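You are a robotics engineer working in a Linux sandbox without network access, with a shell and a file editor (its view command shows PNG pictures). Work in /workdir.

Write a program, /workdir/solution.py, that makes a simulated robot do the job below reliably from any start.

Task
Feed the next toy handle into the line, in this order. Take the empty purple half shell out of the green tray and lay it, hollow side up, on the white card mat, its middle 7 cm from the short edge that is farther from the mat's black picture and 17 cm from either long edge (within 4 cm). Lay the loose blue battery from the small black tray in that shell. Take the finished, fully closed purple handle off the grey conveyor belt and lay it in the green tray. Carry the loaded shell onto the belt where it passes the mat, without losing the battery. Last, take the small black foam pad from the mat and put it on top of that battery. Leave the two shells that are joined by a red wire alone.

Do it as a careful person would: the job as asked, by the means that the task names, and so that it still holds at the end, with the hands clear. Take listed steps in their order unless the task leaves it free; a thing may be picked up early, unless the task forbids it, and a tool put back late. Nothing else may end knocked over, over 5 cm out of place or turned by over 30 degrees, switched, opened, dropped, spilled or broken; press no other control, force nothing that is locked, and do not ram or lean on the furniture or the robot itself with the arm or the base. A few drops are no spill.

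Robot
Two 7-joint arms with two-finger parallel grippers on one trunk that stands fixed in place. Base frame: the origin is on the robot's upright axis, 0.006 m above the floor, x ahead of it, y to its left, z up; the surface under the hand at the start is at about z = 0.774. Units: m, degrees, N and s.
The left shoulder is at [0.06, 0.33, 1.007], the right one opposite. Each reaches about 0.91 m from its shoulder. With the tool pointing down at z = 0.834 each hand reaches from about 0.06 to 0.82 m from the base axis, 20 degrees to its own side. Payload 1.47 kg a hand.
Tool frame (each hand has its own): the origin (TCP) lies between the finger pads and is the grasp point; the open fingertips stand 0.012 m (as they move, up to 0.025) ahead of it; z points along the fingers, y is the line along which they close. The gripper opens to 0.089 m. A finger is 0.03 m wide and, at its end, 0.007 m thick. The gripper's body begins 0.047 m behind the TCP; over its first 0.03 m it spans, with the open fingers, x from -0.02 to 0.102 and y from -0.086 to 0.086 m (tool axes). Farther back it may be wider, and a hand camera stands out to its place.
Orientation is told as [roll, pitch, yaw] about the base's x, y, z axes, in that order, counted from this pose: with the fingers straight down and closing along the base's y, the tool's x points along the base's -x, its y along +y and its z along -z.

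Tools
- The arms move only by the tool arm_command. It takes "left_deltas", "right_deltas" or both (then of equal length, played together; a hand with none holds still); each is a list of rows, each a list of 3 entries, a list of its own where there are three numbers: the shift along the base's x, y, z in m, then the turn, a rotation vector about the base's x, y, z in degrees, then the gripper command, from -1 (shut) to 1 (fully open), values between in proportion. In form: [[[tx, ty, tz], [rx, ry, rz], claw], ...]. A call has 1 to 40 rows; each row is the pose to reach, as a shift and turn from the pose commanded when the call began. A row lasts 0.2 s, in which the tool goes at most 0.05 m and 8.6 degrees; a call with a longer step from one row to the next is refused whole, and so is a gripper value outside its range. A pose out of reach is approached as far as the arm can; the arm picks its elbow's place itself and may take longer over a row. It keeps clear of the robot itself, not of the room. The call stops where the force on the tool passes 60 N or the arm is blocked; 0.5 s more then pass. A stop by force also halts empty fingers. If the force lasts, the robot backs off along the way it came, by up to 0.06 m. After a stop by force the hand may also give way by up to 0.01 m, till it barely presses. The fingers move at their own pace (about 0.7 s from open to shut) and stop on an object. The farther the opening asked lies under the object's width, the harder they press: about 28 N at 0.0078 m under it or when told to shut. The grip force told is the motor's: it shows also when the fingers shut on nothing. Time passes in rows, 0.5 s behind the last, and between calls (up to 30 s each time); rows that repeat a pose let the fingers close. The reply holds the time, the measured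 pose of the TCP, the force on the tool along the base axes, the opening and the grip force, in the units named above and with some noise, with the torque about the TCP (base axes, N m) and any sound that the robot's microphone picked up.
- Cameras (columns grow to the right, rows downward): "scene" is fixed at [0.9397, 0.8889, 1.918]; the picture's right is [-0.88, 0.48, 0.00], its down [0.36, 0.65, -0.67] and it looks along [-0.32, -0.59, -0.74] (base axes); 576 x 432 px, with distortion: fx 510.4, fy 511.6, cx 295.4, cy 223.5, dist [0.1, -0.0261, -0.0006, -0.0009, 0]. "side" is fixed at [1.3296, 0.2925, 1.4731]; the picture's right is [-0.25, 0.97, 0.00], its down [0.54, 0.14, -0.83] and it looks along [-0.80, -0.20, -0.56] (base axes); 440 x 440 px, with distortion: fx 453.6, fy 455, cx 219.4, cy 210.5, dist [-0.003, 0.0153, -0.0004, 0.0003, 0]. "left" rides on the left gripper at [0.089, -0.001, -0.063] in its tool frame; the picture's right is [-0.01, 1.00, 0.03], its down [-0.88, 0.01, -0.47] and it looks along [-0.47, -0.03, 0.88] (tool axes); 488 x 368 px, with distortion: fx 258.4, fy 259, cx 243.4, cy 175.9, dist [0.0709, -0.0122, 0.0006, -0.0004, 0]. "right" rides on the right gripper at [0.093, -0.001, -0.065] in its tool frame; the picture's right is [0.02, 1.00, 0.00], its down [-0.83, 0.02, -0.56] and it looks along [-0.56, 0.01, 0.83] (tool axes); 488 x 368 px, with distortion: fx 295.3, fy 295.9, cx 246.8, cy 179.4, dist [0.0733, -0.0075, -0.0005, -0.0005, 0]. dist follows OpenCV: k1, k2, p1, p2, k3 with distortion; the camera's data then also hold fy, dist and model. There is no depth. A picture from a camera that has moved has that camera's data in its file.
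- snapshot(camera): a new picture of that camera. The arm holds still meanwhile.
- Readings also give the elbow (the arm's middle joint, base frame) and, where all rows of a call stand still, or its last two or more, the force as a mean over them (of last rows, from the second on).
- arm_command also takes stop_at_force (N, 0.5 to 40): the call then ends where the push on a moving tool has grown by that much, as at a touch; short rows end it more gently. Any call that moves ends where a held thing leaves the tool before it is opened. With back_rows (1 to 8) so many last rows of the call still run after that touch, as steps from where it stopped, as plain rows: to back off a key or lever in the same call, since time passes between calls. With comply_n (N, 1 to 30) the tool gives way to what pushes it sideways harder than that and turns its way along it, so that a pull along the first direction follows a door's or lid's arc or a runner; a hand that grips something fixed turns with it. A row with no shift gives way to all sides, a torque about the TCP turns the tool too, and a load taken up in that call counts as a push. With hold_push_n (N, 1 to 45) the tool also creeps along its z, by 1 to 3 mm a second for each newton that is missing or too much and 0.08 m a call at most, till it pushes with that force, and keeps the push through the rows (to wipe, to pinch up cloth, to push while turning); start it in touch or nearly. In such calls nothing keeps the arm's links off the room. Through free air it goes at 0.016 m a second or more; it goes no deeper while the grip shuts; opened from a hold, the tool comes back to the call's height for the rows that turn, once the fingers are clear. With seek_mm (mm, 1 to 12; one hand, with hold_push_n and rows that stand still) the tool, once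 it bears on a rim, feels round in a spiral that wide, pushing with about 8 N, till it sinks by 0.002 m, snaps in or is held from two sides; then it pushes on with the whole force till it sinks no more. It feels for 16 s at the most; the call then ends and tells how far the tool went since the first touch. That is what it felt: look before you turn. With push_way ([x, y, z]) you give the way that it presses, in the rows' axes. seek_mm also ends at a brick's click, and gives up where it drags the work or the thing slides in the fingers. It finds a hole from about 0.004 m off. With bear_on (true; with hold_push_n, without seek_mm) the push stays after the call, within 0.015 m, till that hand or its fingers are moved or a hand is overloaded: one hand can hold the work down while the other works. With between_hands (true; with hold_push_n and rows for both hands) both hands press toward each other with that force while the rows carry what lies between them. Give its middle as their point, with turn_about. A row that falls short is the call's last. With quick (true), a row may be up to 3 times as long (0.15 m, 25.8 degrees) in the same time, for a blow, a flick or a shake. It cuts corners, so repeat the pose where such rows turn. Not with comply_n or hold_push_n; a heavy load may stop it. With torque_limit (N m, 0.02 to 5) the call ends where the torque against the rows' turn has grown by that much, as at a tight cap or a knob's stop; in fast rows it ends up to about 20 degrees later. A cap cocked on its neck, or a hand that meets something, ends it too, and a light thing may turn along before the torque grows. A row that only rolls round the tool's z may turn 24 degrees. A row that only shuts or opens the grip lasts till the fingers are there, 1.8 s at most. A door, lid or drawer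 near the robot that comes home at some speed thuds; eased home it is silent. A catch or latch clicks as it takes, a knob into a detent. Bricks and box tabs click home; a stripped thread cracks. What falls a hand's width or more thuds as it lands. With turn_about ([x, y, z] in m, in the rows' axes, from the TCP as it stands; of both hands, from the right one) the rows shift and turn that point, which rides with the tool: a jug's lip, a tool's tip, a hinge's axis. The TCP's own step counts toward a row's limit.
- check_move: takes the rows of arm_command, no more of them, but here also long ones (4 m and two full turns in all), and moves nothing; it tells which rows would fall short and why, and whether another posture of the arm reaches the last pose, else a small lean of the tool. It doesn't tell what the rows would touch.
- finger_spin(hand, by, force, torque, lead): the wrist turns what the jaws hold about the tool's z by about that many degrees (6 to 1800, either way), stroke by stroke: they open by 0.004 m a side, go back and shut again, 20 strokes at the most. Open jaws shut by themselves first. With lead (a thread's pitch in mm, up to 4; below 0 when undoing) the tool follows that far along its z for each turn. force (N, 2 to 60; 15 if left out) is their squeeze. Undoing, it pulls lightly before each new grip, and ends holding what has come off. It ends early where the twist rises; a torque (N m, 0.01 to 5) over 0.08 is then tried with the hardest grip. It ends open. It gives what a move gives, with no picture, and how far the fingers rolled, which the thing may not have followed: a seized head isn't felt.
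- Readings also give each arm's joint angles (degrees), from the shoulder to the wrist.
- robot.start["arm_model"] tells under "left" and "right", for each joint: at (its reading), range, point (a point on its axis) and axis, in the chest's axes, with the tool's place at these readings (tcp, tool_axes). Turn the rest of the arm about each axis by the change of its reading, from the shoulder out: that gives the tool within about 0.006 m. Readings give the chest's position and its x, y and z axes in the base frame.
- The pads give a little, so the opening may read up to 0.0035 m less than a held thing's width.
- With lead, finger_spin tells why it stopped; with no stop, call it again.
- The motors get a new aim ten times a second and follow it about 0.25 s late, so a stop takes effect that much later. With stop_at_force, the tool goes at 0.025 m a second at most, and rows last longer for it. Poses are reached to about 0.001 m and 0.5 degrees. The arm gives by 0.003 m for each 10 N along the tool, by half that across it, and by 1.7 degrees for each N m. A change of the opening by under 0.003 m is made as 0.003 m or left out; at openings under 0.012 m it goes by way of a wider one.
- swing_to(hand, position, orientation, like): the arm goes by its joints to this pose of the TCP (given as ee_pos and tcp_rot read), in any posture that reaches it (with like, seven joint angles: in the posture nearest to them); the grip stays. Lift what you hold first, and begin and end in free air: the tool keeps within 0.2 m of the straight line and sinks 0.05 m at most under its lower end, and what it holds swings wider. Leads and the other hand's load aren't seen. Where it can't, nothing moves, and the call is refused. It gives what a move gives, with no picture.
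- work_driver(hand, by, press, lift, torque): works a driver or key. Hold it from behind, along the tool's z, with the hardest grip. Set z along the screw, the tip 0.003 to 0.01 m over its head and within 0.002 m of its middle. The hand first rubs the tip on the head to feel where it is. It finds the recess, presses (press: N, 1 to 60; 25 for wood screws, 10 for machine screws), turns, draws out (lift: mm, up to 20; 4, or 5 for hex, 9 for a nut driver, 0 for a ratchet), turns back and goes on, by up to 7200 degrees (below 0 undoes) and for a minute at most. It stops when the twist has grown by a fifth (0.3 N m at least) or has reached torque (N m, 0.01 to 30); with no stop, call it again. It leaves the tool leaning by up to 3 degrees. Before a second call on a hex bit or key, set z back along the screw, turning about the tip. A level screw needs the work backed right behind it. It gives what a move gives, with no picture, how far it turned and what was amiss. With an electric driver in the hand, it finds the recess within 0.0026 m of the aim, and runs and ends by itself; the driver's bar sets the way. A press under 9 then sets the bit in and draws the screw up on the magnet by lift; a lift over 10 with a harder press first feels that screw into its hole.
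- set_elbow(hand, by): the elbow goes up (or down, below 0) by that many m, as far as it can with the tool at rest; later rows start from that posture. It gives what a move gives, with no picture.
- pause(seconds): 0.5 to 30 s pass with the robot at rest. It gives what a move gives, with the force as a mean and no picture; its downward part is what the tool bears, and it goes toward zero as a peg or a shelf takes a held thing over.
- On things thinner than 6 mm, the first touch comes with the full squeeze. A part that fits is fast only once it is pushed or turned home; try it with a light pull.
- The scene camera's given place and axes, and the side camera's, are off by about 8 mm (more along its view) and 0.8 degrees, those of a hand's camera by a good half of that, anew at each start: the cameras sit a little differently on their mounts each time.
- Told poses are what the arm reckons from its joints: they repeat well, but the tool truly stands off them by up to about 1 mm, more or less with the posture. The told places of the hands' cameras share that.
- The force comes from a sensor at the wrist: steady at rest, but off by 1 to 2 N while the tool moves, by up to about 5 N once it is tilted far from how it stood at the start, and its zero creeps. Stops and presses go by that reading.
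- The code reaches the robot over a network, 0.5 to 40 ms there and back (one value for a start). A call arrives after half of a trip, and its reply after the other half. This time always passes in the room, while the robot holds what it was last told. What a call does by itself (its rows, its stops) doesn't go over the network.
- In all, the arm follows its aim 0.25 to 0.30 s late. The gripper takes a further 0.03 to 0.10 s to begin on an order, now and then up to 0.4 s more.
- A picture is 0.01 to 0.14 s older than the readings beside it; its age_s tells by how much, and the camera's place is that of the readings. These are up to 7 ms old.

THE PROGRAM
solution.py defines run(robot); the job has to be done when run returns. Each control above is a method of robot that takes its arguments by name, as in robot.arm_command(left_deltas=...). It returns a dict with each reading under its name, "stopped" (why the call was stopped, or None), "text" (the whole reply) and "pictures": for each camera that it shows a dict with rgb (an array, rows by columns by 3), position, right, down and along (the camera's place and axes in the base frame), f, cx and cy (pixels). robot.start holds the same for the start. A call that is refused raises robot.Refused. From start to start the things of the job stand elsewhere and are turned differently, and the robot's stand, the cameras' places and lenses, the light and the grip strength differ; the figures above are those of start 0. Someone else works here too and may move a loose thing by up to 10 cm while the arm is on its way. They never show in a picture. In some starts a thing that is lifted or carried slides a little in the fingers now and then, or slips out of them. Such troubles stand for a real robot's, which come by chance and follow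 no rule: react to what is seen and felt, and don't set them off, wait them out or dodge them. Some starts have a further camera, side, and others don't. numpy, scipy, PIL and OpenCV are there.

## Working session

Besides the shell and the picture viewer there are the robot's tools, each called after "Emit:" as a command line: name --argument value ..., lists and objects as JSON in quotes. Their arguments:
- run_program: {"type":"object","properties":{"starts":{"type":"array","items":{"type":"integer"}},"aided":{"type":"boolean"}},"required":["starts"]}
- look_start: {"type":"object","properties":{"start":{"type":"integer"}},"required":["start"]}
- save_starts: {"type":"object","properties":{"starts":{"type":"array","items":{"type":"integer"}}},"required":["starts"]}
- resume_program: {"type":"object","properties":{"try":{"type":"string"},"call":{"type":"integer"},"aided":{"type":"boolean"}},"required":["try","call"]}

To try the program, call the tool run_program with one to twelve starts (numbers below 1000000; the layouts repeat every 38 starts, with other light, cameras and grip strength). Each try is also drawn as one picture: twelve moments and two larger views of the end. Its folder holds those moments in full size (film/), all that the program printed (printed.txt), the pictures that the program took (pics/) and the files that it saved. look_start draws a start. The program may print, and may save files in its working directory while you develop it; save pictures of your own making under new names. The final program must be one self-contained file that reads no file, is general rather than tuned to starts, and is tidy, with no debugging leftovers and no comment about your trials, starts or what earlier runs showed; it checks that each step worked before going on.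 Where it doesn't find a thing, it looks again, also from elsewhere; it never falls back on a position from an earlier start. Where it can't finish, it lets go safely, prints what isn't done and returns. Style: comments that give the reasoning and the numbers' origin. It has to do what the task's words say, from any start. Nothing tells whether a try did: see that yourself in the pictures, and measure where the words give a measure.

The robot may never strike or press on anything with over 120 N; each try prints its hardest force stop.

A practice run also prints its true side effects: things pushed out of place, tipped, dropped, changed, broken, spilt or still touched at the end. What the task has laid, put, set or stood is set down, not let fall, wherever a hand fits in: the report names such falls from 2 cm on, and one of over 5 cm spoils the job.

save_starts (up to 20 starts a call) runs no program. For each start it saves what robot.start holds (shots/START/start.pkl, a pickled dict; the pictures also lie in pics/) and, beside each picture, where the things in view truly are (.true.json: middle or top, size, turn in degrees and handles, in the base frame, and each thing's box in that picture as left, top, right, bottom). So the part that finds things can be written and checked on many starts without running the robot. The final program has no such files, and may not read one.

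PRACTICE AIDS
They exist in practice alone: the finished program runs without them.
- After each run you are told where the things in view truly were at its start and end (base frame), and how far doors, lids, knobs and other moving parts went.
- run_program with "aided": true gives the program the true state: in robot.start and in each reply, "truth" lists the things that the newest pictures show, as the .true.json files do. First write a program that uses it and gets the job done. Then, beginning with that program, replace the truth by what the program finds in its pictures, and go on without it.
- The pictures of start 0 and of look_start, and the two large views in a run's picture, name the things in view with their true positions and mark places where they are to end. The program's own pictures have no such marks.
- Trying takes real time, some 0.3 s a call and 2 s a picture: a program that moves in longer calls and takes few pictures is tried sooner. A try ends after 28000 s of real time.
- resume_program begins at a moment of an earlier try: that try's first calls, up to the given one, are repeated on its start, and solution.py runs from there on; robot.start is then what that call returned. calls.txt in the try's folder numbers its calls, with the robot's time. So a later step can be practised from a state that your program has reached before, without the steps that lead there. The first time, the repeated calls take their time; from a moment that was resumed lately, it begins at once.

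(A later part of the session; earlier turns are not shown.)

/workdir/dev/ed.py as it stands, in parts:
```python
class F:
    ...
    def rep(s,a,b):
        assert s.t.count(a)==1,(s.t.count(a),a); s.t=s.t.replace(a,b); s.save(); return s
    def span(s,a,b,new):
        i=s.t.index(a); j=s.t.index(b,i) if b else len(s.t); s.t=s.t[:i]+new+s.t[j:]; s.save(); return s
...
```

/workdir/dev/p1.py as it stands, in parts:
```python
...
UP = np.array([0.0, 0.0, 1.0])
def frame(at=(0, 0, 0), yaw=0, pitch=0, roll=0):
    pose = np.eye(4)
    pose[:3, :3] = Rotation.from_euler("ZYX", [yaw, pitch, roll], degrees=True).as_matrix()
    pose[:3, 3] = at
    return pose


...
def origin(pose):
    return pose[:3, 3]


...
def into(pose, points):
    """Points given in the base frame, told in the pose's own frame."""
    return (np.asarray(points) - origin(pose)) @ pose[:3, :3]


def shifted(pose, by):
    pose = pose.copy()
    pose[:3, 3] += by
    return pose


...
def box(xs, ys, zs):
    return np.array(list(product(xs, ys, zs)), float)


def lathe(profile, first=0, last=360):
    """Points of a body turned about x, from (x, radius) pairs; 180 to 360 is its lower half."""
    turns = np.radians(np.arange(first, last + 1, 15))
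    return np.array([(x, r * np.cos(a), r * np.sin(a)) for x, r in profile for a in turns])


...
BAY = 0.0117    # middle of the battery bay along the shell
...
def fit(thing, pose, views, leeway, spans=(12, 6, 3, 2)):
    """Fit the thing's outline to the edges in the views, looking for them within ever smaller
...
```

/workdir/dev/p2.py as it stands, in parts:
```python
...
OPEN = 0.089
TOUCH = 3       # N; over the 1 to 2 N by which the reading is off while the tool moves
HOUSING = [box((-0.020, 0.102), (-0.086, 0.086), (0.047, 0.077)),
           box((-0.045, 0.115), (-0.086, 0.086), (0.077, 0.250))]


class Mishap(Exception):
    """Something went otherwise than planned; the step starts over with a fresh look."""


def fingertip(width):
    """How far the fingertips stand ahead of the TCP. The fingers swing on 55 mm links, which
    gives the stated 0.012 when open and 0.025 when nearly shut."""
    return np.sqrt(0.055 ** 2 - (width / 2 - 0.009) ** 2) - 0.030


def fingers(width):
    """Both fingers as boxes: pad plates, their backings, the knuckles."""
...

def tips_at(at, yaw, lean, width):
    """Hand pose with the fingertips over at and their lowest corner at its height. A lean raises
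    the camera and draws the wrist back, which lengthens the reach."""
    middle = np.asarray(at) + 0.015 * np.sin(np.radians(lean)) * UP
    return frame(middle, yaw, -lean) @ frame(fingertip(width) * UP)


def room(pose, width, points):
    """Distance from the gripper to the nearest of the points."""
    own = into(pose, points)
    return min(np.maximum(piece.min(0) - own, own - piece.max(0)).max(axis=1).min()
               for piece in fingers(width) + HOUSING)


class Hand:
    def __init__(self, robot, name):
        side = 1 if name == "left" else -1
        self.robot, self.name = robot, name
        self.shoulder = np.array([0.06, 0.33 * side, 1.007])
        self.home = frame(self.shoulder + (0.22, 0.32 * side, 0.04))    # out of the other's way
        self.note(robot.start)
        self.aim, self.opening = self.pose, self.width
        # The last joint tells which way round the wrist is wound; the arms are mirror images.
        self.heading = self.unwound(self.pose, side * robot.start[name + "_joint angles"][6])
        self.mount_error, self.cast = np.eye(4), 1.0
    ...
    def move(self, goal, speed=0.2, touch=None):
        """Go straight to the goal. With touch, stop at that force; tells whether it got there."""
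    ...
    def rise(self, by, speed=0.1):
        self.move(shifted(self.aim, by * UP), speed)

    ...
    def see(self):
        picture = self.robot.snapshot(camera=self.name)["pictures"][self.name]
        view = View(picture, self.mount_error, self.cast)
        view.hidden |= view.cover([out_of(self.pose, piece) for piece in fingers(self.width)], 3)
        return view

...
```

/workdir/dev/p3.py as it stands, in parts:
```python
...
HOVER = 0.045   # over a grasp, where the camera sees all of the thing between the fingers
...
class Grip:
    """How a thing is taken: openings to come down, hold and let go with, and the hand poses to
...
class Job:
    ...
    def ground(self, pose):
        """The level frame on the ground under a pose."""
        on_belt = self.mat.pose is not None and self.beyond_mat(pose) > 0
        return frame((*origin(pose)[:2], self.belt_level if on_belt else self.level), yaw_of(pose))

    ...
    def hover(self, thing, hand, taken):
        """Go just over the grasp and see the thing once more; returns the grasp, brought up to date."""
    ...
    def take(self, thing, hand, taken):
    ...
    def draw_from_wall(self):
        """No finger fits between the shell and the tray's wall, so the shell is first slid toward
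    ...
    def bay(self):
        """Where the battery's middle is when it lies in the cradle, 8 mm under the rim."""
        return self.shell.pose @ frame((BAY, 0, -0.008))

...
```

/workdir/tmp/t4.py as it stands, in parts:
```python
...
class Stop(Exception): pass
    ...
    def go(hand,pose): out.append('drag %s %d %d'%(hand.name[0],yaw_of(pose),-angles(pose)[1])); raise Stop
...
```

```bash
cd /workdir; cat dev/p3.py
```

```text
# -------------------------------------------------------------------------------------------- job

SHELL_SPOT = (-0.26 + 0.07, 0, 0)   # in the mat's frame: 7 cm from the edge away from the picture
MAT_EDGE = 0.17                     # from the mat's middle line to a long edge
TRAVEL = 0.11   # TCP over the bench: tips and load then clear the tray wall and the wire rest
HOVER = 0.045   # over a grasp, where the camera sees all of the thing between the fingers
TRIES = 7


class Grip:
    """How a thing is taken: openings to come down, hold and let go with, and the hand poses to
    choose from, best first, in a level frame on the ground under the thing."""

    def __init__(self, width, wide, hold, loose, shifts=(0,), leans=(0, 12, -10, 20, 30), skews=(0,),
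                 height=0.0027):
        self.width, self.wide, self.hold, self.loose = width, wide, hold, loose
        choices = sorted(product(shifts, leans, skews, (0, 180)),
                         key=lambda c: 700 * abs(c[0] - shifts[0]) + max(c[1], -1.5 * c[1]) + 2 * abs(c[2]))
        # The tips stop 2.7 mm over the ground: clear of it, yet under the battery's widest line.
        # Skewed jaws swing the thing into line as they close, so it is then held without skew.
        self.poses = [[tips_at((shift, 0, height), flip + turn, lean, width) for turn in (skew, 0)]
                      for shift, lean, skew, flip in choices]


class Job:
    def __init__(self, robot):
        self.robot = robot
        self.hands = [Hand(robot, "left"), Hand(robot, "right")]     # the one at work comes first
        self.level = self.belt_level = 0.774    # as told, until they are measured
        self.mat, self.pad = mat_model(), pad_model()
        self.shell, self.handle, self.battery = shell_model(), handle_model(), battery_model()
        self.tray = tray_model("green tray", (0.120, 0.080), (0.126, 0.086), 0.043, green)
        self.dish = tray_model("black tray", (0.055, 0.023), (0.0635, 0.032), 0.016, black)
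        self.wired = np.zeros((0, 3))   # points of the two shells that are to be left alone
        self.belt_spot = None
        self.grips = {
            self.shell: Grip(0.036, 0.052, 0, 0.046, (0.005, -0.015, 0.025)),
            # 21 mm just fits into the black tray; 17 mm frees the cell inside the shell's rim.
            self.battery: Grip(0.014, 0.021, 0, 0.017),
            self.handle: Grip(0.035, 0.070, 0, 0.050, (0, -0.02, -0.04),
                              (0, 15, -10, 25, 35, 43, 50), (0, -15, 15, -30, 30)),
            # The foam is only squeezed by a quarter, so that it doesn't spring off when freed.
            self.pad: Grip(0.014, 0.040, 0.011, 0.026)}

    # ---- where things are

    def ground(self, pose):
        """The level frame on the ground under a pose."""
        on_belt = self.mat.pose is not None and self.beyond_mat(pose) > 0
        return frame((*origin(pose)[:2], self.belt_level if on_belt else self.level), yaw_of(pose))

    def belt_frame(self):
        """At the middle of the mat's far long edge, with x out onto the belt that passes there."""
        side = -np.sign(into(self.mat.pose, (0, 0, self.level))[1])
        return self.mat.pose @ frame((0, side * MAT_EDGE, 0), side * 90)

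    def beyond_mat(self, pose):
        return into(self.belt_frame(), origin(pose))[0]

    def inside(self, tray, pose):
        x, y, _ = np.abs(into(tray.pose, origin(pose)))
        return x < tray.length / 2 and y < tray.width / 2

    def others(self, thing):
        """Points of the purple things that must not be taken for this thing, nor touched."""
        points = [self.wired]
        for other in (self.shell, self.handle):
            if other.pose is not None and thing.colour is purple and other is not thing:
                points.append(out_of(other.pose, box(np.linspace(-0.085, 0.085, 18),
                                                     (-0.015, 0, 0.015), (0, 0.015))))
        return np.vstack(points)

    def may_be(self, thing, pose):
        """Whether something that looks like the thing can be it, going by where it is."""
        if thing.colour in (purple, blue):
            if np.any(np.linalg.norm((self.others(thing) - origin(pose))[:, :2], axis=1) < 0.008):
                return False
        return thing is not self.handle or thing.pose is not None or self.beyond_mat(pose) > 0

    def obstacles(self, thing):
        """Points that the gripper must stay clear of while it handles the thing."""
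        points = [self.others(thing)]
        for hand in self.hands:
            column = lathe([(x, 0.12) for x in np.arange(0, 0.3, 0.03)])[:, ::-1]
            points.append(column + (*hand.shoulder[:2], self.level))
        # The green tray's inner wall leans out by 6 mm on its way up.
        for lean in (0, 0.002, 0.004, 0.006):
            x, y, z = 0.117 + lean, 0.077 + lean, (lean / 0.006 - 1) * self.tray.rest
            points += [out_of(self.tray.pose, box(np.linspace(-x, x, 30), (-y, y), (z,))),
                       out_of(self.tray.pose, box((-x, x), np.linspace(-y, y, 20), (z,)))]
        return np.vstack(points)

    # ---- getting about

    def clear(self, hand):
        """Straight up to the height at which the hand can travel."""
        missing = self.level + TRAVEL - origin(hand.aim)[2]
        if missing > 0.005:
            hand.rise(missing)

    def park(self, hand):
        if apart(hand.aim, hand.home) > 0.01:
            self.clear(hand)
            # Up and in first, so that the way out passes well over the control box.
            hand.move(frame((hand.shoulder[0] + 0.36, (origin(hand.aim)[1] + hand.shoulder[1]) / 2,
                             origin(hand.home)[2])))
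            hand.move(hand.home)

    def use(self, hand):
        if hand is not self.hands[0]:
            self.park(self.hands[0])
            self.hands.reverse()

    def go(self, hand, goal, speed=0.2):
        """Up, across and down to a pose in free air; a short way is gone straight."""
        self.use(hand)
        if apart(hand.aim, goal) > 0.02 or abs(hand.unwound(goal) - hand.heading) > 15:
            self.clear(hand)
            over = self.level + TRAVEL - origin(goal)[2]
            if over > 0.005:
                hand.move(shifted(goal, over * UP), speed)
        hand.move(goal, speed)

    # ---- looking

    def look(self, at, distance, turn=0):
        """A hand camera's view of the ground at a pose, if it can be along the pose's x (plus
        turn). None if no hand gets there."""
        spot = origin(self.ground(at))
        choices = []
        for rank, hand in enumerate(self.hands):
            for yaw, lean in product(range(0, 360, 15), (0, 15, 30, 45)):
                pose = frame((0, 0, 0), yaw_of(at) + turn + yaw, -lean)
                # The spot goes a little over the picture's middle, away from the fingers.
                pose = shifted(pose, spot - out_of(pose @ hand.mount, (0, -0.1 * distance, distance)))
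                if hand.reaches(pose):
                    effort = (40 * rank + abs(wrap(yaw, 180)) + lean / 2
                              + abs(hand.unwound(pose) - hand.heading) / 20)
                    choices.append((effort, hand, pose))
        if not choices:
            return None
        _, hand, pose = min(choices, key=lambda choice: choice[0])
        self.go(hand, pose)
        if not hand.load:
            hand.grip(OPEN)
        return hand.see()

    def fixed_views(self):
        for name in ("scene", "side"):
            if name in self.robot.start["pictures"]:
                yield View(self.robot.snapshot(camera=name)["pictures"][name])

    def wide_views(self, near, radius):
        """Ever more views of an area."""
        if radius > 0.45:   # more than a hand camera takes in
            yield from self.fixed_views()
        for x, y in ((0, 0), (0, -0.2), (0, 0.2), (0.2, 0), (-0.15, 0)):
            view = self.look(frame(origin(near) + (x, y, 0)), 0.4)
            if view:
                yield view
        if not self.hands[0].load:
            self.park(self.hands[0])
        yield from self.fixed_views()

    def guesses(self, thing, view, near, radius):
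        """Poses within the radius at which the thing may lie, best first."""
        middle = out_of(self.ground(near), thing.rest * UP)
        poses = [self.ground(pose) @ frame(thing.rest * UP, 0, thing.pitch)
                 for match, pose in search(thing, view, middle, radius) if match > 0.28]
        return [pose for pose in poses if self.may_be(thing, pose)]

    def spot(self, thing, view, near, radius):
        """Look for the thing in one view and note its pose. Tells whether it is there."""
        lying = np.array([0.01, 0.01, 0.0003, 10, 0.2, 0.5])
        askew = np.array([0.01, 0.01, 0.006, 10, 4, 4])     # propped on something, or level unknown
        for guess in self.guesses(thing, view, near, radius):
            pose, share = fit(thing, guess, [view], lying)
            if share < 0.7:
                pose, share = fit(thing, guess, [view], askew, (20, 12, 6, 3, 2))
            if share > 0.55:
                thing.pose = pose
                return True
        return False

    def find(self, thing, near=None, radius=0.35):
        """Look for the thing where it was, then ever more widely round there (or round near, the
        first time). Returns a close view of it."""
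        def places():
            if thing.pose is not None:
                yield middle
            for wide in self.wide_views(middle, radius):
                yield from self.guesses(thing, wide, middle, radius)

        middle = near if thing.pose is None else thing.pose
        for place in places():
            for _ in range(3):
                view = self.look(place, 0.19 + thing.length / 2, 90 * (thing is self.mat))
                if not view or not self.spot(thing, view, place, 0.13):
                    break
                if apart(thing.pose, place) < 0.06:
                    return view
                place = thing.pose
        raise Mishap(f"the {thing.name} is nowhere to be seen")

    def feel_level(self, hand, spot, lean=0):
        """Height of the ground at a free spot, by touching it with shut fingers."""
        tips = spot @ tips_at((0, 0, 0), 0, lean, 0)
        self.go(hand, shifted(tips, 0.025 * UP))
        hand.grip(0)
        if hand.move(shifted(tips, -0.02 * UP), 0.012, TOUCH):
            raise Mishap("no ground was felt where it was seen")
        level = (origin(spot) + origin(hand.pose) - origin(tips))[2]
        hand.rise(0.02)
        return level

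    # ---- taking and laying down

    def plan(self, thing, start, goals, grip=None):
        """The best hand, grasp (as taken, as held) and goal for bringing the thing from the
        ground frame start to one of the ground frames goals; None if there is none."""
        def possible(hand, pose, opening):
            return (hand.reaches(pose) and hand.reaches(shifted(pose, (TRAVEL - 0.025) * UP))
                    and room(pose, opening, obstacles) > 0.003)

        grip, obstacles = grip or self.grips[thing], self.obstacles(thing)
        for (taken, held), hand in product(grip.poses, self.hands):
            if possible(hand, start @ taken, grip.wide):
                for goal in goals:
                    if possible(hand, goal @ held, grip.loose):
                        return hand, taken, held, goal
        return None

    def both_ways(self, goals, thing):
        """Each goal either way round, the smaller turn first."""
        return [pose for goal in goals
                for pose in sorted((goal, goal @ frame(yaw=180)),
                                   key=lambda way: abs(wrap(yaw_of(way) - yaw_of(thing.pose))))]

    def hover(self, thing, hand, taken):
        """Go just over the grasp and see the thing once more; returns the grasp, brought up to date."""
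        self.go(hand, shifted(self.ground(thing.pose) @ taken, HOVER * UP))
        before = thing.pose
        if (not self.spot(thing, hand.see(), before, 0.02) or apart(thing.pose, before) > 0.012
                or abs(wrap(yaw_of(thing.pose) - yaw_of(before), thing.period)) > 15):
            raise Mishap(f"the {thing.name} was moved")
        if abs(wrap(yaw_of(thing.pose) - yaw_of(before))) > 90:
            thing.pose = thing.pose @ frame(yaw=180)
        return self.ground(thing.pose) @ taken

    def take(self, thing, hand, taken):
        grip, grasp = self.grips[thing], self.hover(thing, hand, taken)
        hand.grip(grip.wide)
        if thing is self.battery and self.dish.pose is not None and self.inside(self.dish, grasp):
            self.sink_into_dish(hand, grasp)
        else:
            hand.move(shifted(grasp, 0.9 * HOVER * UP))
            hand.move(grasp, 0.025, TOUCH)
        if origin(hand.pose)[2] > origin(grasp)[2] + 0.3 * thing.rest:
            raise Mishap(f"the fingers didn't get down beside the {thing.name}")
        hand.grip(grip.hold)
        if not hand.holds() or (grip.hold == 0 and abs(hand.width / grip.width - 1) > 0.16):
            hand.grip(grip.wide)
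            raise Mishap(f"the fingers didn't close on the {thing.name}")
        hand.load = thing

    def sink_into_dish(self, hand, grasp):
        """The black tray's floor is hardly wider than the opened fingers. Wherever one lands on
        its sloping wall, the hand edges toward the middle line, rolling the battery along."""
        offset = into(self.dish.pose, origin(grasp))[1]
        skew = wrap(yaw_of(grasp) - yaw_of(self.dish.pose), 180)
        whole = abs(offset) + 0.015 * np.radians(abs(skew)) + 1e-6     # way of a finger's corner
        height = 0.018
        for way in (0.0025, 0.0045, 0.0065, 0.009, 0.012, 0.016):
            part = min(way / whole, 1)
            goal = shifted(grasp, -part * offset * self.dish.pose[:3, 1]) @ frame(yaw=-part * skew)
            hand.move(shifted(goal, height * UP), 0.05)
            hand.move(goal, 0.012, TOUCH)
            height = origin(hand.pose)[2] - origin(goal)[2] + 0.001
            if height < 0.0022 or part == 1:
                break

    def let_go(self, hand):
        thing, hand.load = hand.load, None
        hand.grip(self.grips[thing].loose)
        hand.rise(0.03, 0.04)

    def lay(self, hand, held, goal):
        """Lower the load at the goal until it is felt to bear, and let go."""
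        thing, pose = hand.load, goal @ held
        self.go(hand, shifted(pose, 0.02 * UP), 0.15)
        hand.move(shifted(pose, -0.007 * UP), 0.012, TOUCH)
        thing.pose = goal
        self.let_go(hand)

    def bring(self, thing, goals):
        """Take the thing toward one of the goals; returns hand, grasp as held and goal with the
        thing still in the hand. Where no one grasp does for both ends, the goal is a free place
        on the way, from which the next round goes on."""
        start, goals = self.ground(thing.pose), self.both_ways(goals, thing)
        plan = self.plan(thing, start, goals)
        if not plan:
            belt = self.belt_frame()
            along = into(belt, origin(goals[0]))[1]
            stops = [self.ground(belt @ frame((0.12, along + shift, 0), yaw))
                     for shift in (0.15, 0.05, 0.25) for yaw in (0, 20, -20, 40, 60)]
            plan = self.plan(thing, start, [stop for stop in self.both_ways(stops, thing)
                                            if self.plan(thing, stop, goals)])
        if not plan:
            raise Mishap(f"no hand can get at the {thing.name}")
        hand, taken, held, goal = plan
        self.take(thing, hand, taken)
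        return hand, held, goal

    def draw_from_wall(self):
        """No finger fits between the shell and the tray's wall, so the shell is first slid toward
        the tray's middle. The fingertips rest on a cross rib 2.5 mm under its rim, which keeps it
        from rolling. Parted by 9 mm they clear its walls, yet can't wedge in the rib's notch."""
        start, grip = self.ground(self.shell.pose), Grip(*[0.009] * 4, (0.002,), (0, 8, -8), height=0.014)
        off = into(start, origin(self.tray.pose))[1]
        plan = self.plan(self.shell, start, [start @ frame((0, part * off, 0)) for part in (0.9, 0.6)], grip)
        if not plan:
            raise Mishap("no hand can get at the shell")
        hand, taken, _, goal = plan
        pose = self.hover(self.shell, hand, taken)
        hand.grip(grip.hold)
        hand.move(shifted(pose, 0.012 * UP), 0.025, TOUCH)
        hand.move(shifted(pose, -0.005 * UP), 0.008, TOUCH)
        if abs(origin(hand.pose)[2] - origin(pose)[2]) > 0.0045:
            raise Mishap("the fingers didn't come to rest in the shell")
        # 0.3 mm down presses with about 1 N; the tray's own weight then keeps it in place.
        hand.move(shifted(hand.aim, origin(goal) - origin(start) - 0.0003 * UP), 0.025, 3 * TOUCH)
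        self.shell.pose = goal
        hand.rise(0.03, 0.04)

    # ---- the steps; each looks, and either finds its work done (True) or does something about it

    def survey(self):
        """Find the mat and the green tray, measure the bench's height, calibrate the cameras."""
        for hand in self.hands:
            self.park(hand)
        bench = frame((0.5, 0, 0))  # with the radius below, all that the hands reach
        self.find(self.mat, bench, 0.6)
        spot = frame(out_of(self.mat.pose, SHELL_SPOT), yaw_of(self.belt_frame()))
        levels = []
        for hand in list(self.hands):
            self.go(hand, shifted(spot, 0.07 * UP))
            hand.grip(0.04)
            if not hand.calibrate():
                raise Mishap(f"the {hand.name} camera doesn't see its fingers")
            levels.append(self.feel_level(hand, spot))
            spot[2, 3] = self.level = self.belt_level = np.mean(levels)
            if len(levels) == 1:
                self.note_wired(self.find(self.mat))
        self.find(self.tray, bench, 0.6)
        return True

    def note_wired(self, view):
        """Whatever is purple on the mat before the work begins is the wired pair."""
        grid = out_of(self.mat.pose, box(np.arange(-0.26, 0.26, 0.004), np.arange(-0.17, 0.17, 0.004),
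                                         (0.015,))).reshape(130, -1, 3)
        mask = (sample(purple(view), view.project(grid)) > 0).astype(np.uint8)
        # Opening the mask takes out the thin blue lines of the picture.
        points = grid[cv2.morphologyEx(mask, cv2.MORPH_OPEN, np.ones((3, 3), np.uint8)) > 0]
        self.wired = np.vstack([points, points + 0.01 * UP])

    def shell_to_mat(self):
        view = self.find(self.shell, self.tray.pose, 0.2)
        if apart(self.shell.pose, self.tray.pose) < 0.15:
            self.spot(self.tray, view, self.tray.pose, 0.12)
        spot = self.ground(self.mat.pose @ frame(SHELL_SPOT, 90))
        if apart(self.shell.pose, spot) < 0.02:
            return True
        goals = [spot @ frame(yaw=yaw) for yaw in (0, 15, -15)]
        if self.inside(self.tray, self.shell.pose) and not self.plan(
                self.shell, self.ground(self.shell.pose), self.both_ways(goals, self.shell)):
            self.draw_from_wall()
        else:
            self.lay(*self.bring(self.shell, goals))
        return False

    def bay(self):
        """Where the battery's middle is when it lies in the cradle, 8 mm under the rim."""
        return self.shell.pose @ frame((BAY, 0, -0.008))

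    def loaded(self):
        """Look at the shell; tells whether the battery lies in its bay."""
        view = self.find(self.shell)
        pose, share = fit(self.battery, self.bay(), [view], np.array([0.004, 0.002, 0.0003, 3, 0.3, 0.1]))
        if share > 0.6 and apart(pose, self.bay()) < 0.005:
            self.battery.pose = pose
            return True
        return False

    def battery_to_shell(self):
        if self.battery.pose is not None and self.loaded():
            return True
        between = frame((origin(self.shell.pose) + origin(self.tray.pose)) / 2)
        view = self.find(self.battery, between, 0.4)
        self.spot(self.dish, view, self.battery.pose, 0.06)
        # The fingers don't fit into the cradle: they stop just over its ribs, at the height of
        # the rim, and the battery settles the last centimetre.
        seat = frame((BAY, 0, 0.0138))
        hand, held, goal = self.bring(self.battery, [self.ground(self.shell.pose) @ seat])
        self.place_on(self.shell, seat, hand, held, goal)
        return False

    def place_on(self, base, seat, hand, held, goal):
        """Put the load at seat, a frame over the ground under base, to within a millimetre: from
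        just over it, one picture shows both base and how the load sits in the fingers."""
        thing = hand.load
        for _ in range(4):
            self.go(hand, shifted(goal @ held, 0.04 * UP), 0.15)
            view = hand.see()
            sits = np.linalg.inv(held) @ frame(thing.rest * UP)
            pose, share = fit(thing, hand.pose @ sits, [view], np.array([0.004, 0.0003, 0.0003, 0.3, 1, 0.1]),
                              (24, 12, 6, 3, 2))
            slid = into(hand.pose @ sits, origin(pose))[0] if share > 0.5 and thing is self.battery else 0
            view.hidden |= view.cover([np.vstack(thing.solid(pose))], 8)
            before = base.pose
            there = self.spot(base, view, before, 0.02) and apart(base.pose, before) < 0.006
            if not there:
                self.find(base)
            ways = [self.ground(base.pose) @ seat @ frame(yaw=yaw) for yaw in (0, 180)]
            ways = [way for way in ways if hand.reaches(way @ held)] or ways
            goal = min(ways, key=lambda way: abs(wrap(yaw_of(way) - yaw_of(goal))))
            if there:
                break
        pose = goal @ frame((-slid, 0, 0)) @ held
        hand.move(shifted(pose, 0.01 * UP), 0.08)
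        hand.move(pose, 0.01, TOUCH)
        thing.pose = goal
        self.let_go(hand)

    def handle_to_tray(self):
        view = self.find(self.handle, self.belt_frame() @ frame((0.15, 0, 0)), 0.46)
        if apart(self.handle.pose, self.tray.pose) < 0.2:
            self.spot(self.tray, view, self.tray.pose, 0.12)
        if all(self.inside(self.tray, self.handle.pose @ frame((x, 0, 0))) for x in (-0.09, 0.09)):
            return True
        goals = [self.ground(self.tray.pose @ frame((x, 0, 0), yaw))
                 for x in (0, 0.015, -0.015) for yaw in (0, 14, -14, 28, -28)]
        self.lay(*self.bring(self.handle, goals))
        return False

    def shell_to_belt(self):
        if self.belt_spot is None:
            self.choose_belt_spot()
        if not self.battery_to_shell():
            return False
        if apart(self.shell.pose, self.belt_spot) < 0.015:
            return True
        self.lay(*self.bring(self.shell, [self.belt_spot]))
        return False

    def choose_belt_spot(self):
        """A place in front of the mat, as near to the belt's middle (15 cm out) as lets the pad be
        brought there, too: along the belt, or else across it, where a leaning hand gets farther."""
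        belt = self.belt_frame()
        spots = [self.ground(belt @ frame((out, along, 0), yaw))
                 for yaw, least in ((90, 0.1), (-90, 0.1), (0, 0.13))
                 for out in np.arange(0.16, least - 0.005, -0.01) for along in (-0.05, 0, 0.05)]
        plan = self.plan(self.pad, self.ground(self.mat.pose @ frame((0.1, 0, 0))), spots)
        if not plan:
            raise Mishap("no hand reaches the belt")
        hand, _, held, spot = plan
        spot = shifted(spot, -0.01 * belt[:3, 0])   # some reach to spare
        self.belt_level = self.feel_level(hand, spot @ frame(yaw=yaw_of(held)), -angles(held)[1])
        self.belt_spot = self.ground(spot)

    def pad_to_battery(self):
        if self.pad.pose is not None:
            self.find(self.shell)
            return True
        self.find(self.pad, self.mat.pose, 0.3)
        seat = frame((BAY, 0, 0.0168))
        hand, held, goal = self.bring(self.pad, [self.ground(self.shell.pose) @ seat])
        self.place_on(self.shell, seat, hand, held, goal)
        return False

    def recover(self):
        """Put down whatever is still held, right where it is, and get the hand clear."""
        hand = self.hands[0]
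        try:
            if hand.load:
                hand.load.pose = hand.pose
                hand.move(shifted(hand.aim, (self.level + 0.02 - origin(hand.aim)[2]) * UP), 0.025, TOUCH)
                self.let_go(hand)
            self.clear(hand)
        except (Mishap, self.robot.Refused) as trouble:
            print("While getting clear:", trouble)

    def complete(self, step):
        for _ in range(TRIES):
            try:
                if step():
                    return True
            except (Mishap, self.robot.Refused) as trouble:
                print("Trying again:", trouble)
                self.recover()
        return False


def run(robot):
    job = Job(robot)
    steps = [("find the mat and the green tray", job.survey),
             ("lay the empty shell on the mat", job.shell_to_mat),
             ("lay the battery in the shell", job.battery_to_shell),
             ("lay the finished handle in the green tray", job.handle_to_tray),
             ("carry the loaded shell onto the belt", job.shell_to_belt),
             ("put the foam pad on the battery", job.pad_to_battery)]
    while steps and job.complete(steps[0][1]):
        steps.pop(0)
    job.complete(lambda: job.park(job.hands[0]) or True)
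    print("Not done: " + "; ".join(words for words, _ in steps) if steps else "All steps are done.")
```

```bash
cd /workdir; cat dev/wrap.py dev/padaid.py dev/mk dev/key dev/sv.py dev/ed.py dev/x1.py dev/util.py; cat tmp/t4.py; ls runs | tail -20
```

```text
# ======================= development logging =======================
import pickle, traceback, time
np.set_printoptions(precision=4,suppress=True,linewidth=220)
_LOG=open('log.txt','w'); _PICS=[]; _T={}; _J=[None]; _LAST={}
_NAMES={'shell':'spare back shell','battery':'spare battery','handle':'finished handle number eleven','pad':'foam pad','green tray':'shell tray','black tray':'small parts tray','mat':'card mat_top'}
def _log(*a): _LOG.write(' '.join(map(str,a))+'\n'); _LOG.flush()
_print=print
def print(*a): _log('KEY PRINT',*a); _print(*a)
def _upd(d):
    for t in d.get('truth',[]): _T[t['name']+('_top' if 'top' in t else '')]=t
def _true(name):
    t=_T.get(_NAMES.get(name))
    if not t: return None
    if 'corners' in t:
        K=np.array(t['corners']); e=max((K[1]-K[0],K[2]-K[1]),key=np.linalg.norm); return frame(t['centre'],np.degrees(np.arctan2(e[1],e[0])))
    if name=='mat': return frame(t['top'],t['yaw']%180)
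    return frame(t['centre'],t['yaw']+90)@frame({'shell':(-.0004,0,.0093),'handle':(-.0033,0,0),'green tray':(0,0,.022),'black tray':(0,0,.009)}.get(name,(0,0,0)))
class _Spy:
    def __init__(s,r): s.r=r; s.Refused=r.Refused; s.start=r.start; _upd(r.start); _LAST.update({k:v for k,v in r.start.items() if k!='pictures'})
    def __getattr__(s,n): return getattr(s.r,n)
    def arm_command(s,**kw):
        h='left' if 'left_deltas' in kw else 'right'; L=s.r.arm_command(**kw); _upd(L); _LAST.update(L)
        _log(' ',h[0],L['time'],'n',len(kw[h+'_deltas']),L[h+'_ee_pos'],np.round(angles(frame((0,0,0),*L[h+'_tcp_rot'][::-1])@frame(yaw=180))).astype(int),'w',L[h+'_width'],L[h+'_finger_force'],'F',L[h+'_wrist_force'],'q',np.round(L[h+'_joint angles']).astype(int),'T' if 'stop_at_force' in kw else '',('TOUCH' if 'as was asked' in L['stopped'] else 'KEY '+L['stopped']) if L['stopped'] else '',*['KEY '+k+str(v) for k,v in L.items() if not k.startswith(('left_','right_','left joints','right joints','chest','t','pictures','stopped'))])
        return L
    def snapshot(s,camera):
        d=s.r.snapshot(camera=camera); _upd(d); J=_J[0]; x={}
        if J:
            x={'level':J.level,'belt_level':J.belt_level,'poses':{t.name:t.pose for t in vars(J).values() if isinstance(t,Thing)}}
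            for h in J.hands:
                if h.name==camera: x.update(mount_error=h.mount_error,cast=h.cast,hand=h.pose,width=h.width,load=h.load and h.load.name)
        tag='/'.join(f.name for f in traceback.extract_stack()[:-1] if f.name in vars(Job) or f.name=='calibrate').replace('complete/','')
        _PICS.append((camera,tag,{**_LAST,**d,**x,'fits':[],'T':dict(_T)})); _log('snap',len(_PICS)-1,camera,tag)
        if x.get('load') and _true(x['load']) is not None: _log('    in hand',x['load'],np.round(into(x['hand'],origin(_true(x['load'])))*1e3,1),_T[_NAMES[x['load']]].get('tilt'))
        return d
_fit=fit
def fit(thing,pose,views,*a,**k):
    P,q=_fit(thing,pose,views,*a,**k); t=_true(thing.name)
    _log('    fit',thing.name,'q %.2f'%q,origin(P),np.round(angles(P),1),*(['err',np.round(into(t,origin(P))*1e3,1),'%.1f'%wrap(yaw_of(P)-yaw_of(t),thing.period)] if t is not None else []))
    _PICS[-1][2]['fits'].append((thing.name,thing.solid(P),q,P)); return P,q
_search=search
def search(thing,*a):
    f=_search(thing,*a); _log('    search',thing.name,*['%.2f %s'%(m,np.round(origin(p)[:2],3)) for m,p in f if m>.15]); return f
_complete=Job.complete
def complete(self,step):
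    _J[0]=self; r=_complete(self,step); _log('KEY STEP',step.__name__,r,'t',_LAST['time']); return r
Job.complete=complete
_run=run
def run(robot):
    try: _run(_Spy(robot))
    except Exception: _log('KEY',traceback.format_exc()); raise
    finally: pickle.dump(_PICS,open('log.pkl','wb'))
_spot=Job.spot; _find=Job.find
def spot(self,thing,view,near,radius):
    if thing is not self.pad: return _spot(self,thing,view,near,radius)
    thing.pose=_true('pad'); return True
def find(self,thing,near=None,radius=0.35):
    if thing is not self.pad: return _find(self,thing,near,radius)
    self.look(self.mat.pose@frame((0.1,0,0),90),0.3)
    for t in (0,90): v=self.look(_true('pad'),0.18,t)
    thing.pose=_true('pad'); return v
Job.spot=spot; Job.find=find
#!/bin/bash
cd /workdir; cat dev/p1.py dev/p2.py dev/p3.py > dev/sol.py
cp dev/sol.py solution.py; for f in "$@"; do cat dev/$f.py >> solution.py; done; python3 -m py_compile solution.py && wc -l dev/sol.py
#!/bin/bash
cd /workdir/runs; n=${1:-$(ls | tail -1 | cut -d_ -f1)}
for d in ${n}_*; do echo "== $d: $(grep 'KEY STEP' $d/log.txt | awk '{printf "%s:%s@%d ", substr($3,1,9), substr($4,1,1), $6}')"; grep -n KEY $d/log.txt | grep -v 'KEY STEP' | grep -v 'All steps' | sed -E 's/: +[lr] [0-9.]+ n .*KEY/: /' | cut -c1-170 | head -${2:-8}; done
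"""sv.py cols scale run:idx,idx ... -> tmp/a.png with fitted outlines"""
import sys; sys.path.insert(0,'/workdir/dev')
from util import *
from sol import *
def load(d): return pickle.load(open(f'/workdir/runs/{d}/log.pkl','rb'))
def view(e):
    c,t,d=e
    if 'hand' not in d: return View(d['pictures'][c])
    v=View(d['pictures'][c],d['mount_error'],d['cast'])
    if 'calibrate' not in t: v.hidden|=v.cover([out_of(d['hand'],p) for p in fingers(d['width'])],3)
    return v
def draw(v,solids,k=2,g=.7):
    im=bgr(gam(np.clip(v.rgb,0,255),g)); im=cv2.resize(im,None,fx=k,fy=k,interpolation=cv2.INTER_CUBIC)
    for sol,col in solids:
        for p in v.project(v.outline(sol)[0]): cv2.circle(im,tuple(np.round((p*k+(k-1)/2)*16).astype(int)),18,col,-1,shift=4)
    return im
if __name__=='__main__':
    ims=[]
    for spec in sys.argv[3:]:
        d,ks=spec.split(':'); L=load(d)
        for k in map(int,ks.split(',')):
            im=draw(view(L[k]),[(f[1],(0,255,255)) for f in L[k][2]['fits']]); cv2.putText(im,f'{d} {k} {L[k][1]}',(5,25),0,0.8,(0,0,255),2); ims.append(im)
    mont(ims,int(sys.argv[1]),'/workdir/tmp/a.png',float(sys.argv[2])/2)
class F:
    def __init__(s,n): s.p=f'/workdir/dev/{n}.py'; s.t=open(s.p).read()
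    def rep(s,a,b):
        assert s.t.count(a)==1,(s.t.count(a),a); s.t=s.t.replace(a,b); s.save(); return s
    def span(s,a,b,new):
        i=s.t.index(a); j=s.t.index(b,i) if b else len(s.t); s.t=s.t[:i]+new+s.t[j:]; s.save(); return s
    def save(s): open(s.p,'w').write(s.t)
def _run(robot):
    robot.start={**robot.pause(seconds=0.5)}
    h=Hand(robot,'right')
    def show(tag):
        h.see(); t=_T['spare back shell']; _log('KEY',tag,t['centre'],t['yaw'],t['tilt'],t['foot_top_z'],'corner',np.round(out_of(h.pose,(-.015,0,-fingertip(0))),4),_LAST['right_wrist_force'])
    show('dip')
    for k in range(7):
        h.move(shifted(h.aim,(0,-.004,0)),0.02); show('drag')
    h.rise(0.01,0.02); show('up'); h.rise(0.02,0.04); show('up')
import numpy as np, pickle, json, glob, cv2, sys
from scipy.spatial.transform import Rotation as Rot
sys.path.insert(0,'/workdir/dev'); sys.path.insert(0,'/workdir')
from mont import mont
np.set_printoptions(precision=4,suppress=True,linewidth=170)
R0=np.diag([-1.,1,-1])
def rpy2R(a): return Rot.from_euler('xyz',a,degrees=True).as_matrix()@R0
def truth(s):
    T={}
    for f in sorted(glob.glob(f'/workdir/shots/{s}/pics/*.true.json')):
        for t in json.load(open(f))['things']:
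            T[t['name']+('_top' if 'top' in t else '')]=t
    return T
def start(s): return pickle.load(open(f'/workdir/shots/{s}/start.pkl','rb'))
class Cam:
    def __init__(s,p):
        s.rgb=p['rgb']; s.p=np.array(p['position'],float); M=np.array([p['right'],p['down'],p['along']],float).T
        u,_,v=np.linalg.svd(M); s.R=u@v
        s.K=np.array([[p['f'],0,p['cx']],[0,p['fy'],p['cy']],[0,0,1]]); s.d=np.array(p['dist'],float)
    def proj(s,X):
        c=(np.asarray(X,float)-s.p)@s.R; x=c[...,0]/c[...,2]; y=c[...,1]/c[...,2]; r=x*x+y*y; k1,k2,p1,p2,k3=s.d
        r=np.minimum(r,3); g=1+k1*r+k2*r*r
        return np.stack([s.K[0,0]*(x*g+2*p1*x*y+p2*(r+2*x*x))+s.K[0,2],s.K[1,1]*(y*g+p1*(r+2*y*y)+2*p2*x*y)+s.K[1,2]],-1)
    def ray(s,uv):
        n=cv2.undistortPoints(np.asarray(uv,float).reshape(-1,1,2),s.K,s.d)[:,0]
        return np.c_[n,np.ones(len(n))]@s.R.T
    def plane(s,uv,z,ax=2):
        r=s.ray(uv); return s.p+r*((z-s.p[ax])/r[:,ax])[:,None]
    def totool(s,d,h):
        p=np.array(d[h+'_ee_pos']); R=rpy2R(d[h+'_tcp_rot']); s.p=R.T@(s.p-p); s.R=R.T@s.R; return s
    def ortho(s,o,a,b,na,nb,res):
        i,j=np.mgrid[-na:na,-nb:nb]; X=np.array(o)+i[...,None]*res*np.array(a)+j[...,None]*res*np.array(b)
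        uv=s.proj(X).astype(np.float32); return cv2.remap(s.rgb,uv[...,0],uv[...,1],cv2.INTER_CUBIC)
def gam(im,g=0.5): return (255*(im/255.)**g).astype(np.uint8)
def bgr(im): return np.ascontiguousarray(im[...,::-1])
import sys; sys.path.insert(0,'dev')
from util import *
from sol import *
import time
class R:
    Refused=Exception
    def __init__(s,d): s.start=d
    def snapshot(s,camera): return s.start
def setup(s):
    T=truth(s); J=Job(R(start(s))); J.level=J.belt_level=T['card mat_top']['top'][2]
    J.mat.pose=frame(T['card mat_top']['top'],T['card mat_top']['yaw']%180); J.tray.pose=frame(np.array(T['shell tray_top']['top'])+.043*UP,T['shell tray_top']['yaw']+90)
    for th,n in((J.shell,'spare back shell'),(J.handle,'finished handle number eleven'),(J.battery,'spare battery')): th.pose=frame(T[n]['centre'],T[n]['yaw']+90)
    J.shell.pose=shifted(J.shell.pose,.009*UP); J.hands.reverse(); J.take=lambda *a:None
    return J
class Stop(Exception): pass
def desc(hand,held,goal): return '%s lean %d x %d yaw %d'%(hand.name[0],-angles(held)[1],out_of(held,(0,0,-.0245))[0]*1e3,yaw_of(goal@held))
if __name__=='__main__':
  rng=np.random.default_rng(0)
  for s in range(38):
    J=setup(s); out=[]
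    def go(hand,pose): out.append('drag %s %d %d'%(hand.name[0],yaw_of(pose),-angles(pose)[1])); raise Stop
    J.go=go
    try: J.draw_from_wall()
    except Stop: pass
    except Mishap: out.append('NODRAG')
    J.shell.pose=frame(origin(J.tray.pose),yaw_of(J.shell.pose)); spot=J.mat.pose@frame(SHELL_SPOT,90)
    try: p=J.bring(J.shell,[spot@frame(yaw=y) for y in(0,15,-15)]); out.append(desc(*p)+(' RELAY' if apart(p[2],spot)>.01 else ''))
    except Mishap: out.append('NOSHELL')
    J.shell.pose=spot
    goals=[J.ground(J.tray.pose@frame((x,0,0),y)) for x in(0,.015,-.015) for y in(0,14,-14,28,-28)]
    t=time.time()
    try: p=J.bring(J.handle,goals); out.append(desc(*p)+(' RELAY' if apart(p[2],J.tray.pose)>.05 else ''))
    except Mishap: out.append('NOHANDLE')
    J.feel_level=lambda h,sp,l:out.append('lean %d'%l) or J.level
    try: J.choose_belt_spot(); out.append('belt %.2f'%J.beyond_mat(J.belt_spot))
    except Mishap: out.append('NOBELT')
    print(s,' | '.join(out),'%.1f'%(time.time()-t))
003_start0
004_start0
005_start0
006_start0
007_start1
007_start2
007_start3
008_start1
009_start2
010_start2
011_start2
```

View /workdir/start0/pics/000_scene.png

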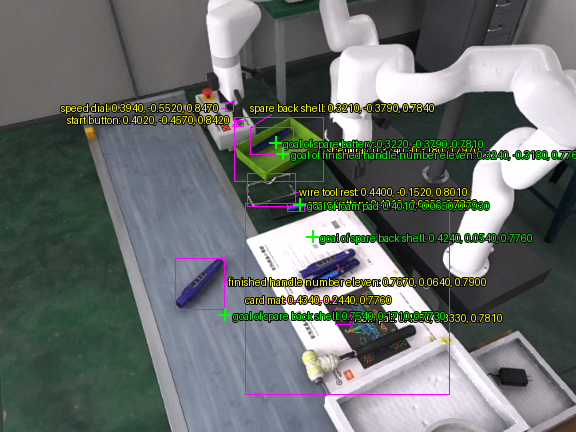

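```bash
cd /workdir/dev; cat > /tmp/e.py <<'EOF'
from ed import F
F('p2').span('HOUSING = [','\n\n\nclass Mishap','''HOUSING = [box((-0.020, 0.102), (-0.086, 0.086), (0.047, 0.077)),
           box((-0.045, 0.115), (-0.075, 0.075), (0.077, 0.120)),
           box((-0.055, 0.055), (-0.055, 0.055), (0.120, 0.250))]''')\
.span('def tips_at','\n\nclass Hand','''def tips_at(at, yaw, lean, width):
    """Hand pose with the middle of the pads over at and the fingers' lowest corner at its height.
    A lean raises the camera and draws the wrist back, which lengthens the reach."""
    slant = 0.015 * np.sin(np.radians(lean))    # the pads are 30 mm square
    return frame(at, yaw) @ frame((slant, 0, abs(slant)), 0, -lean) @ frame(fingertip(width) * UP)


def room(pose, width, points):
    """Distance from the gripper, with the space between its jaws, to the nearest of the points."""
    own, parts = into(pose, points), fingers(width)
    pieces = [np.vstack(pair) for pair in zip(parts[::2], parts[1::2])] + HOUSING
    return min(np.maximum(piece.min(0) - own, own - piece.max(0)).max(axis=1).min()
               for piece in pieces)
''')
F('p3').rep('''            column = lathe([(x, 0.12) for x in np.arange(0, 0.3, 0.03)])[:, ::-1]
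''','''            # Each arm's foot is a column 0.15 thick; its shoulder stands out farther.
            column = lathe([(z, 0.075 if z < 0.14 else 0.12) for z in np.arange(0, 0.3, 0.03)])[:, ::-1]
''').span('    def hover(','    def take(','''    def hover(self, thing, hand, taken):
        """Go just over the grasp and see that the thing is still there; returns the grasp,
        brought up to date."""
        self.go(hand, shifted(self.ground(thing.pose) @ taken, HOVER * UP))
        hand.grip(OPEN)
        if not self.still_there(thing, hand.see()):
            raise Mishap(f"the {thing.name} was moved")
        return self.ground(thing.pose) @ taken

''').rep('''    def find(self, thing''','''    def still_there(self, thing, view):
        """Whether a closer view shows the thing where it was; if so, its pose is refined."""
        pose, share = fit(thing, thing.pose, [view], np.array([0.002, 0.002, 0.0003, 2, 0.2, 0.5]), (8, 4, 3))
        if share > 0.5:
            thing.pose = pose
        return share > 0.5

    def find(self, thing''').span('    def draw_from_wall(','    # ---- the steps','''    def draw_from_wall(self):
        """No finger fits between the shell and the tray's wall, so the shell is first slid toward
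        the tray's middle, with the nearly shut fingers in its battery bay. The bay's ribs are only
        2 mm farther apart than a finger is wide; leaning, the fingers dip in with just a corner,
        7 mm under the rim, and can't wedge between them."""
        start = self.ground(self.shell.pose)
        grip = Grip(*[0.003] * 4, (BAY,), (20, 25, -15, 15, 28), height=0.0098)
        off = into(start, origin(self.tray.pose))[1]
        plan = self.plan(self.shell, start, [start @ frame((0, part * off, 0)) for part in (0.9, 0.6)], grip)
        if not plan:
            raise Mishap("no hand can get at the shell")
        hand, taken, _, goal = plan
        pose = self.hover(self.shell, hand, taken)
        hand.grip(grip.hold)
        hand.move(shifted(pose, 0.015 * UP), 0.025, TOUCH)
        if not hand.move(pose, 0.01, TOUCH):
            hand.rise(0.001)    # so as not to drag the tray along
        if origin(hand.pose)[2] > origin(pose)[2] + 0.005:
            raise Mishap("the fingers didn't get into the shell")
        hand.move(shifted(hand.aim, origin(goal) - origin(start)), 0.025, 2 * TOUCH)
        self.shell.pose = goal
        hand.rise(0.03, 0.04)

''')
EOF
python3 - < /tmp/e.py; cd ..; dev/mk wrap padaid; python3 tmp/t4.py
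```

```text
985 dev/sol.py
0 drag r 10 -14 | r lean 0 x -15 yaw -3 | l lean 24 x 6 yaw -141 | lean 0 | belt 0.13 0.0
1 drag r -10 14 | r lean 0 x 5 yaw -2 | l lean 24 x 6 yaw -39 | lean 0 | belt 0.14 0.0
2 drag r 3 14 | r lean 0 x 5 yaw 3 | l lean 0 x -20 yaw 3 | lean 0 | belt 0.15 0.0
3 drag r 14 14 | r lean 0 x 5 yaw 4 | l lean 24 x 6 yaw -12 | lean 0 | belt 0.15 0.0
4 drag r 6 -14 | r lean 0 x 5 yaw 1 | l lean 14 x 3 yaw -21 | lean 0 | belt 0.15 0.0
5 drag l -4 14 | l lean 0 x 5 yaw -2 | l lean 14 x 3 yaw -4 | lean 0 | belt 0.15 0.0
6 drag r -15 14 | r lean 0 x 5 yaw -4 | l lean 24 x 6 yaw -29 | lean 0 | belt 0.11 0.0
7 drag r -6 -14 | r lean 0 x 5 yaw 3 | r lean 35 x 8 yaw -6 | lean 0 | belt 0.13 0.0
8 drag r -5 15 | r lean 0 x 5 yaw -1 | l lean 24 x 6 yaw -5 | lean 0 | belt 0.13 0.0
9 drag r -4 -15 | r lean 0 x 5 yaw -1 | l lean 24 x 6 yaw -4 | lean 0 | belt 0.13 0.0
10 drag r -3 14 | r lean 0 x 5 yaw 6 | l lean 0 x -20 yaw -17 | lean 0 | belt 0.15 0.0
11 drag r 7 14 | r lean 0 x 5 yaw 6 | l lean 0 x 0 yaw 7 | lean 0 | belt 0.15 0.0
12 drag r -3 14 | r lean 0 x 5 yaw 0 | l lean 14 x 3 yaw -17 | lean 0 | belt 0.15 0.0
13 drag l 8 14 | r lean -10 x 2 yaw -1 | l lean 24 x 6 yaw -144 | lean 0 | belt 0.15 0.0
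14 drag r 11 14 | r lean 0 x 5 yaw 6 | l lean 14 x 3 yaw -1 | lean 0 | belt 0.15 0.0
15 drag r 3 14 | r lean 0 x 5 yaw 7 | l lean 35 x 8 yaw -11 | lean 0 | belt 0.11 0.0
16 drag r 12 -14 | r lean 0 x 5 yaw 2 | l lean 14 x 3 yaw -15 | lean 0 | belt 0.15 0.0
17 NODRAG | r lean 0 x 5 yaw -1 | l lean 24 x 6 yaw -1 | lean 0 | belt 0.15 0.0
18 drag r -1 14 | r lean 0 x 5 yaw 5 | l lean 0 x 0 yaw -1 | lean 0 | belt 0.15 0.0
19 drag r 1 -14 | l lean 0 x 5 yaw -3 | l lean 42 x 10 yaw -150 | lean 12 | belt 0.12 0.0
20 drag r 2 -14 | r lean 0 x 5 yaw 4 | l lean 35 x 8 yaw -149 | lean 0 | belt 0.15 0.0
21 drag r 3 14 | r lean 0 x 5 yaw 2 | r lean 35 x 8 yaw 3 | lean 0 | belt 0.15 0.0
22 NODRAG | l lean 12 x 8 yaw 2 | l lean 14 x 3 yaw -98 | lean 0 | belt 0.15 0.0
23 drag r -12 14 | r lean 0 x 5 yaw -2 | l lean 24 x 6 yaw -12 | lean 0 | belt 0.13 0.0
24 drag r -1 -15 | l lean 12 x 8 yaw 0 | l lean 14 x 3 yaw -1 | lean 0 | belt 0.15 0.0
25 drag r 2 14 | r lean 0 x 5 yaw 7 | r lean 50 x 11 yaw 2 | lean 0 | belt 0.15 0.0
26 NODRAG | l lean 11 x 1 yaw -4 | l lean 35 x 8 yaw -104 | lean 0 | belt 0.10 0.0
27 drag l -8 14 | r lean 0 x 5 yaw -2 | l lean 35 x 8 yaw -36 | lean 0 | belt 0.11 0.0
28 drag r -5 -15 | r lean 0 x 5 yaw -5 | l lean 35 x 8 yaw -32 | lean 0 | belt 0.12 0.0
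29 drag r 13 14 | r lean 0 x 5 yaw 3 | l lean 14 x 3 yaw -15 | lean 0 | belt 0.15 0.0
30 drag l 7 14 | r lean 0 x 5 yaw 6 | l lean 0 x 0 yaw 7 | lean 0 | belt 0.15 0.0
31 drag r -3 14 | r lean 0 x 5 yaw -2 | l lean 24 x 6 yaw -3 | lean 0 | belt 0.10 0.0
32 drag r 0 14 | r lean 0 x 5 yaw -4 | r lean 42 x -29 yaw 13 | lean 19 | belt 0.13 0.0
33 drag r -2 -14 | r lean 0 x 5 yaw -1 | l lean 24 x 6 yaw -2 | lean 0 | belt 0.13 0.0
34 drag r -1 14 | r lean 0 x 5 yaw 7 | l lean 14 x 3 yaw -14 | lean 0 | belt 0.15 0.0
35 drag r 8 -15 | l lean 0 x 5 yaw 5 | l lean 14 x 3 yaw 8 | lean 0 | belt 0.15 0.0
36 drag l 5 15 | r lean 0 x 5 yaw 0 | l lean 14 x 3 yaw 5 | lean 0 | belt 0.15 0.0
37 drag l 2 14 | l lean 0 x 5 yaw 2 | l lean 0 x 0 yaw 2 | lean 0 | belt 0.15 0.0
```

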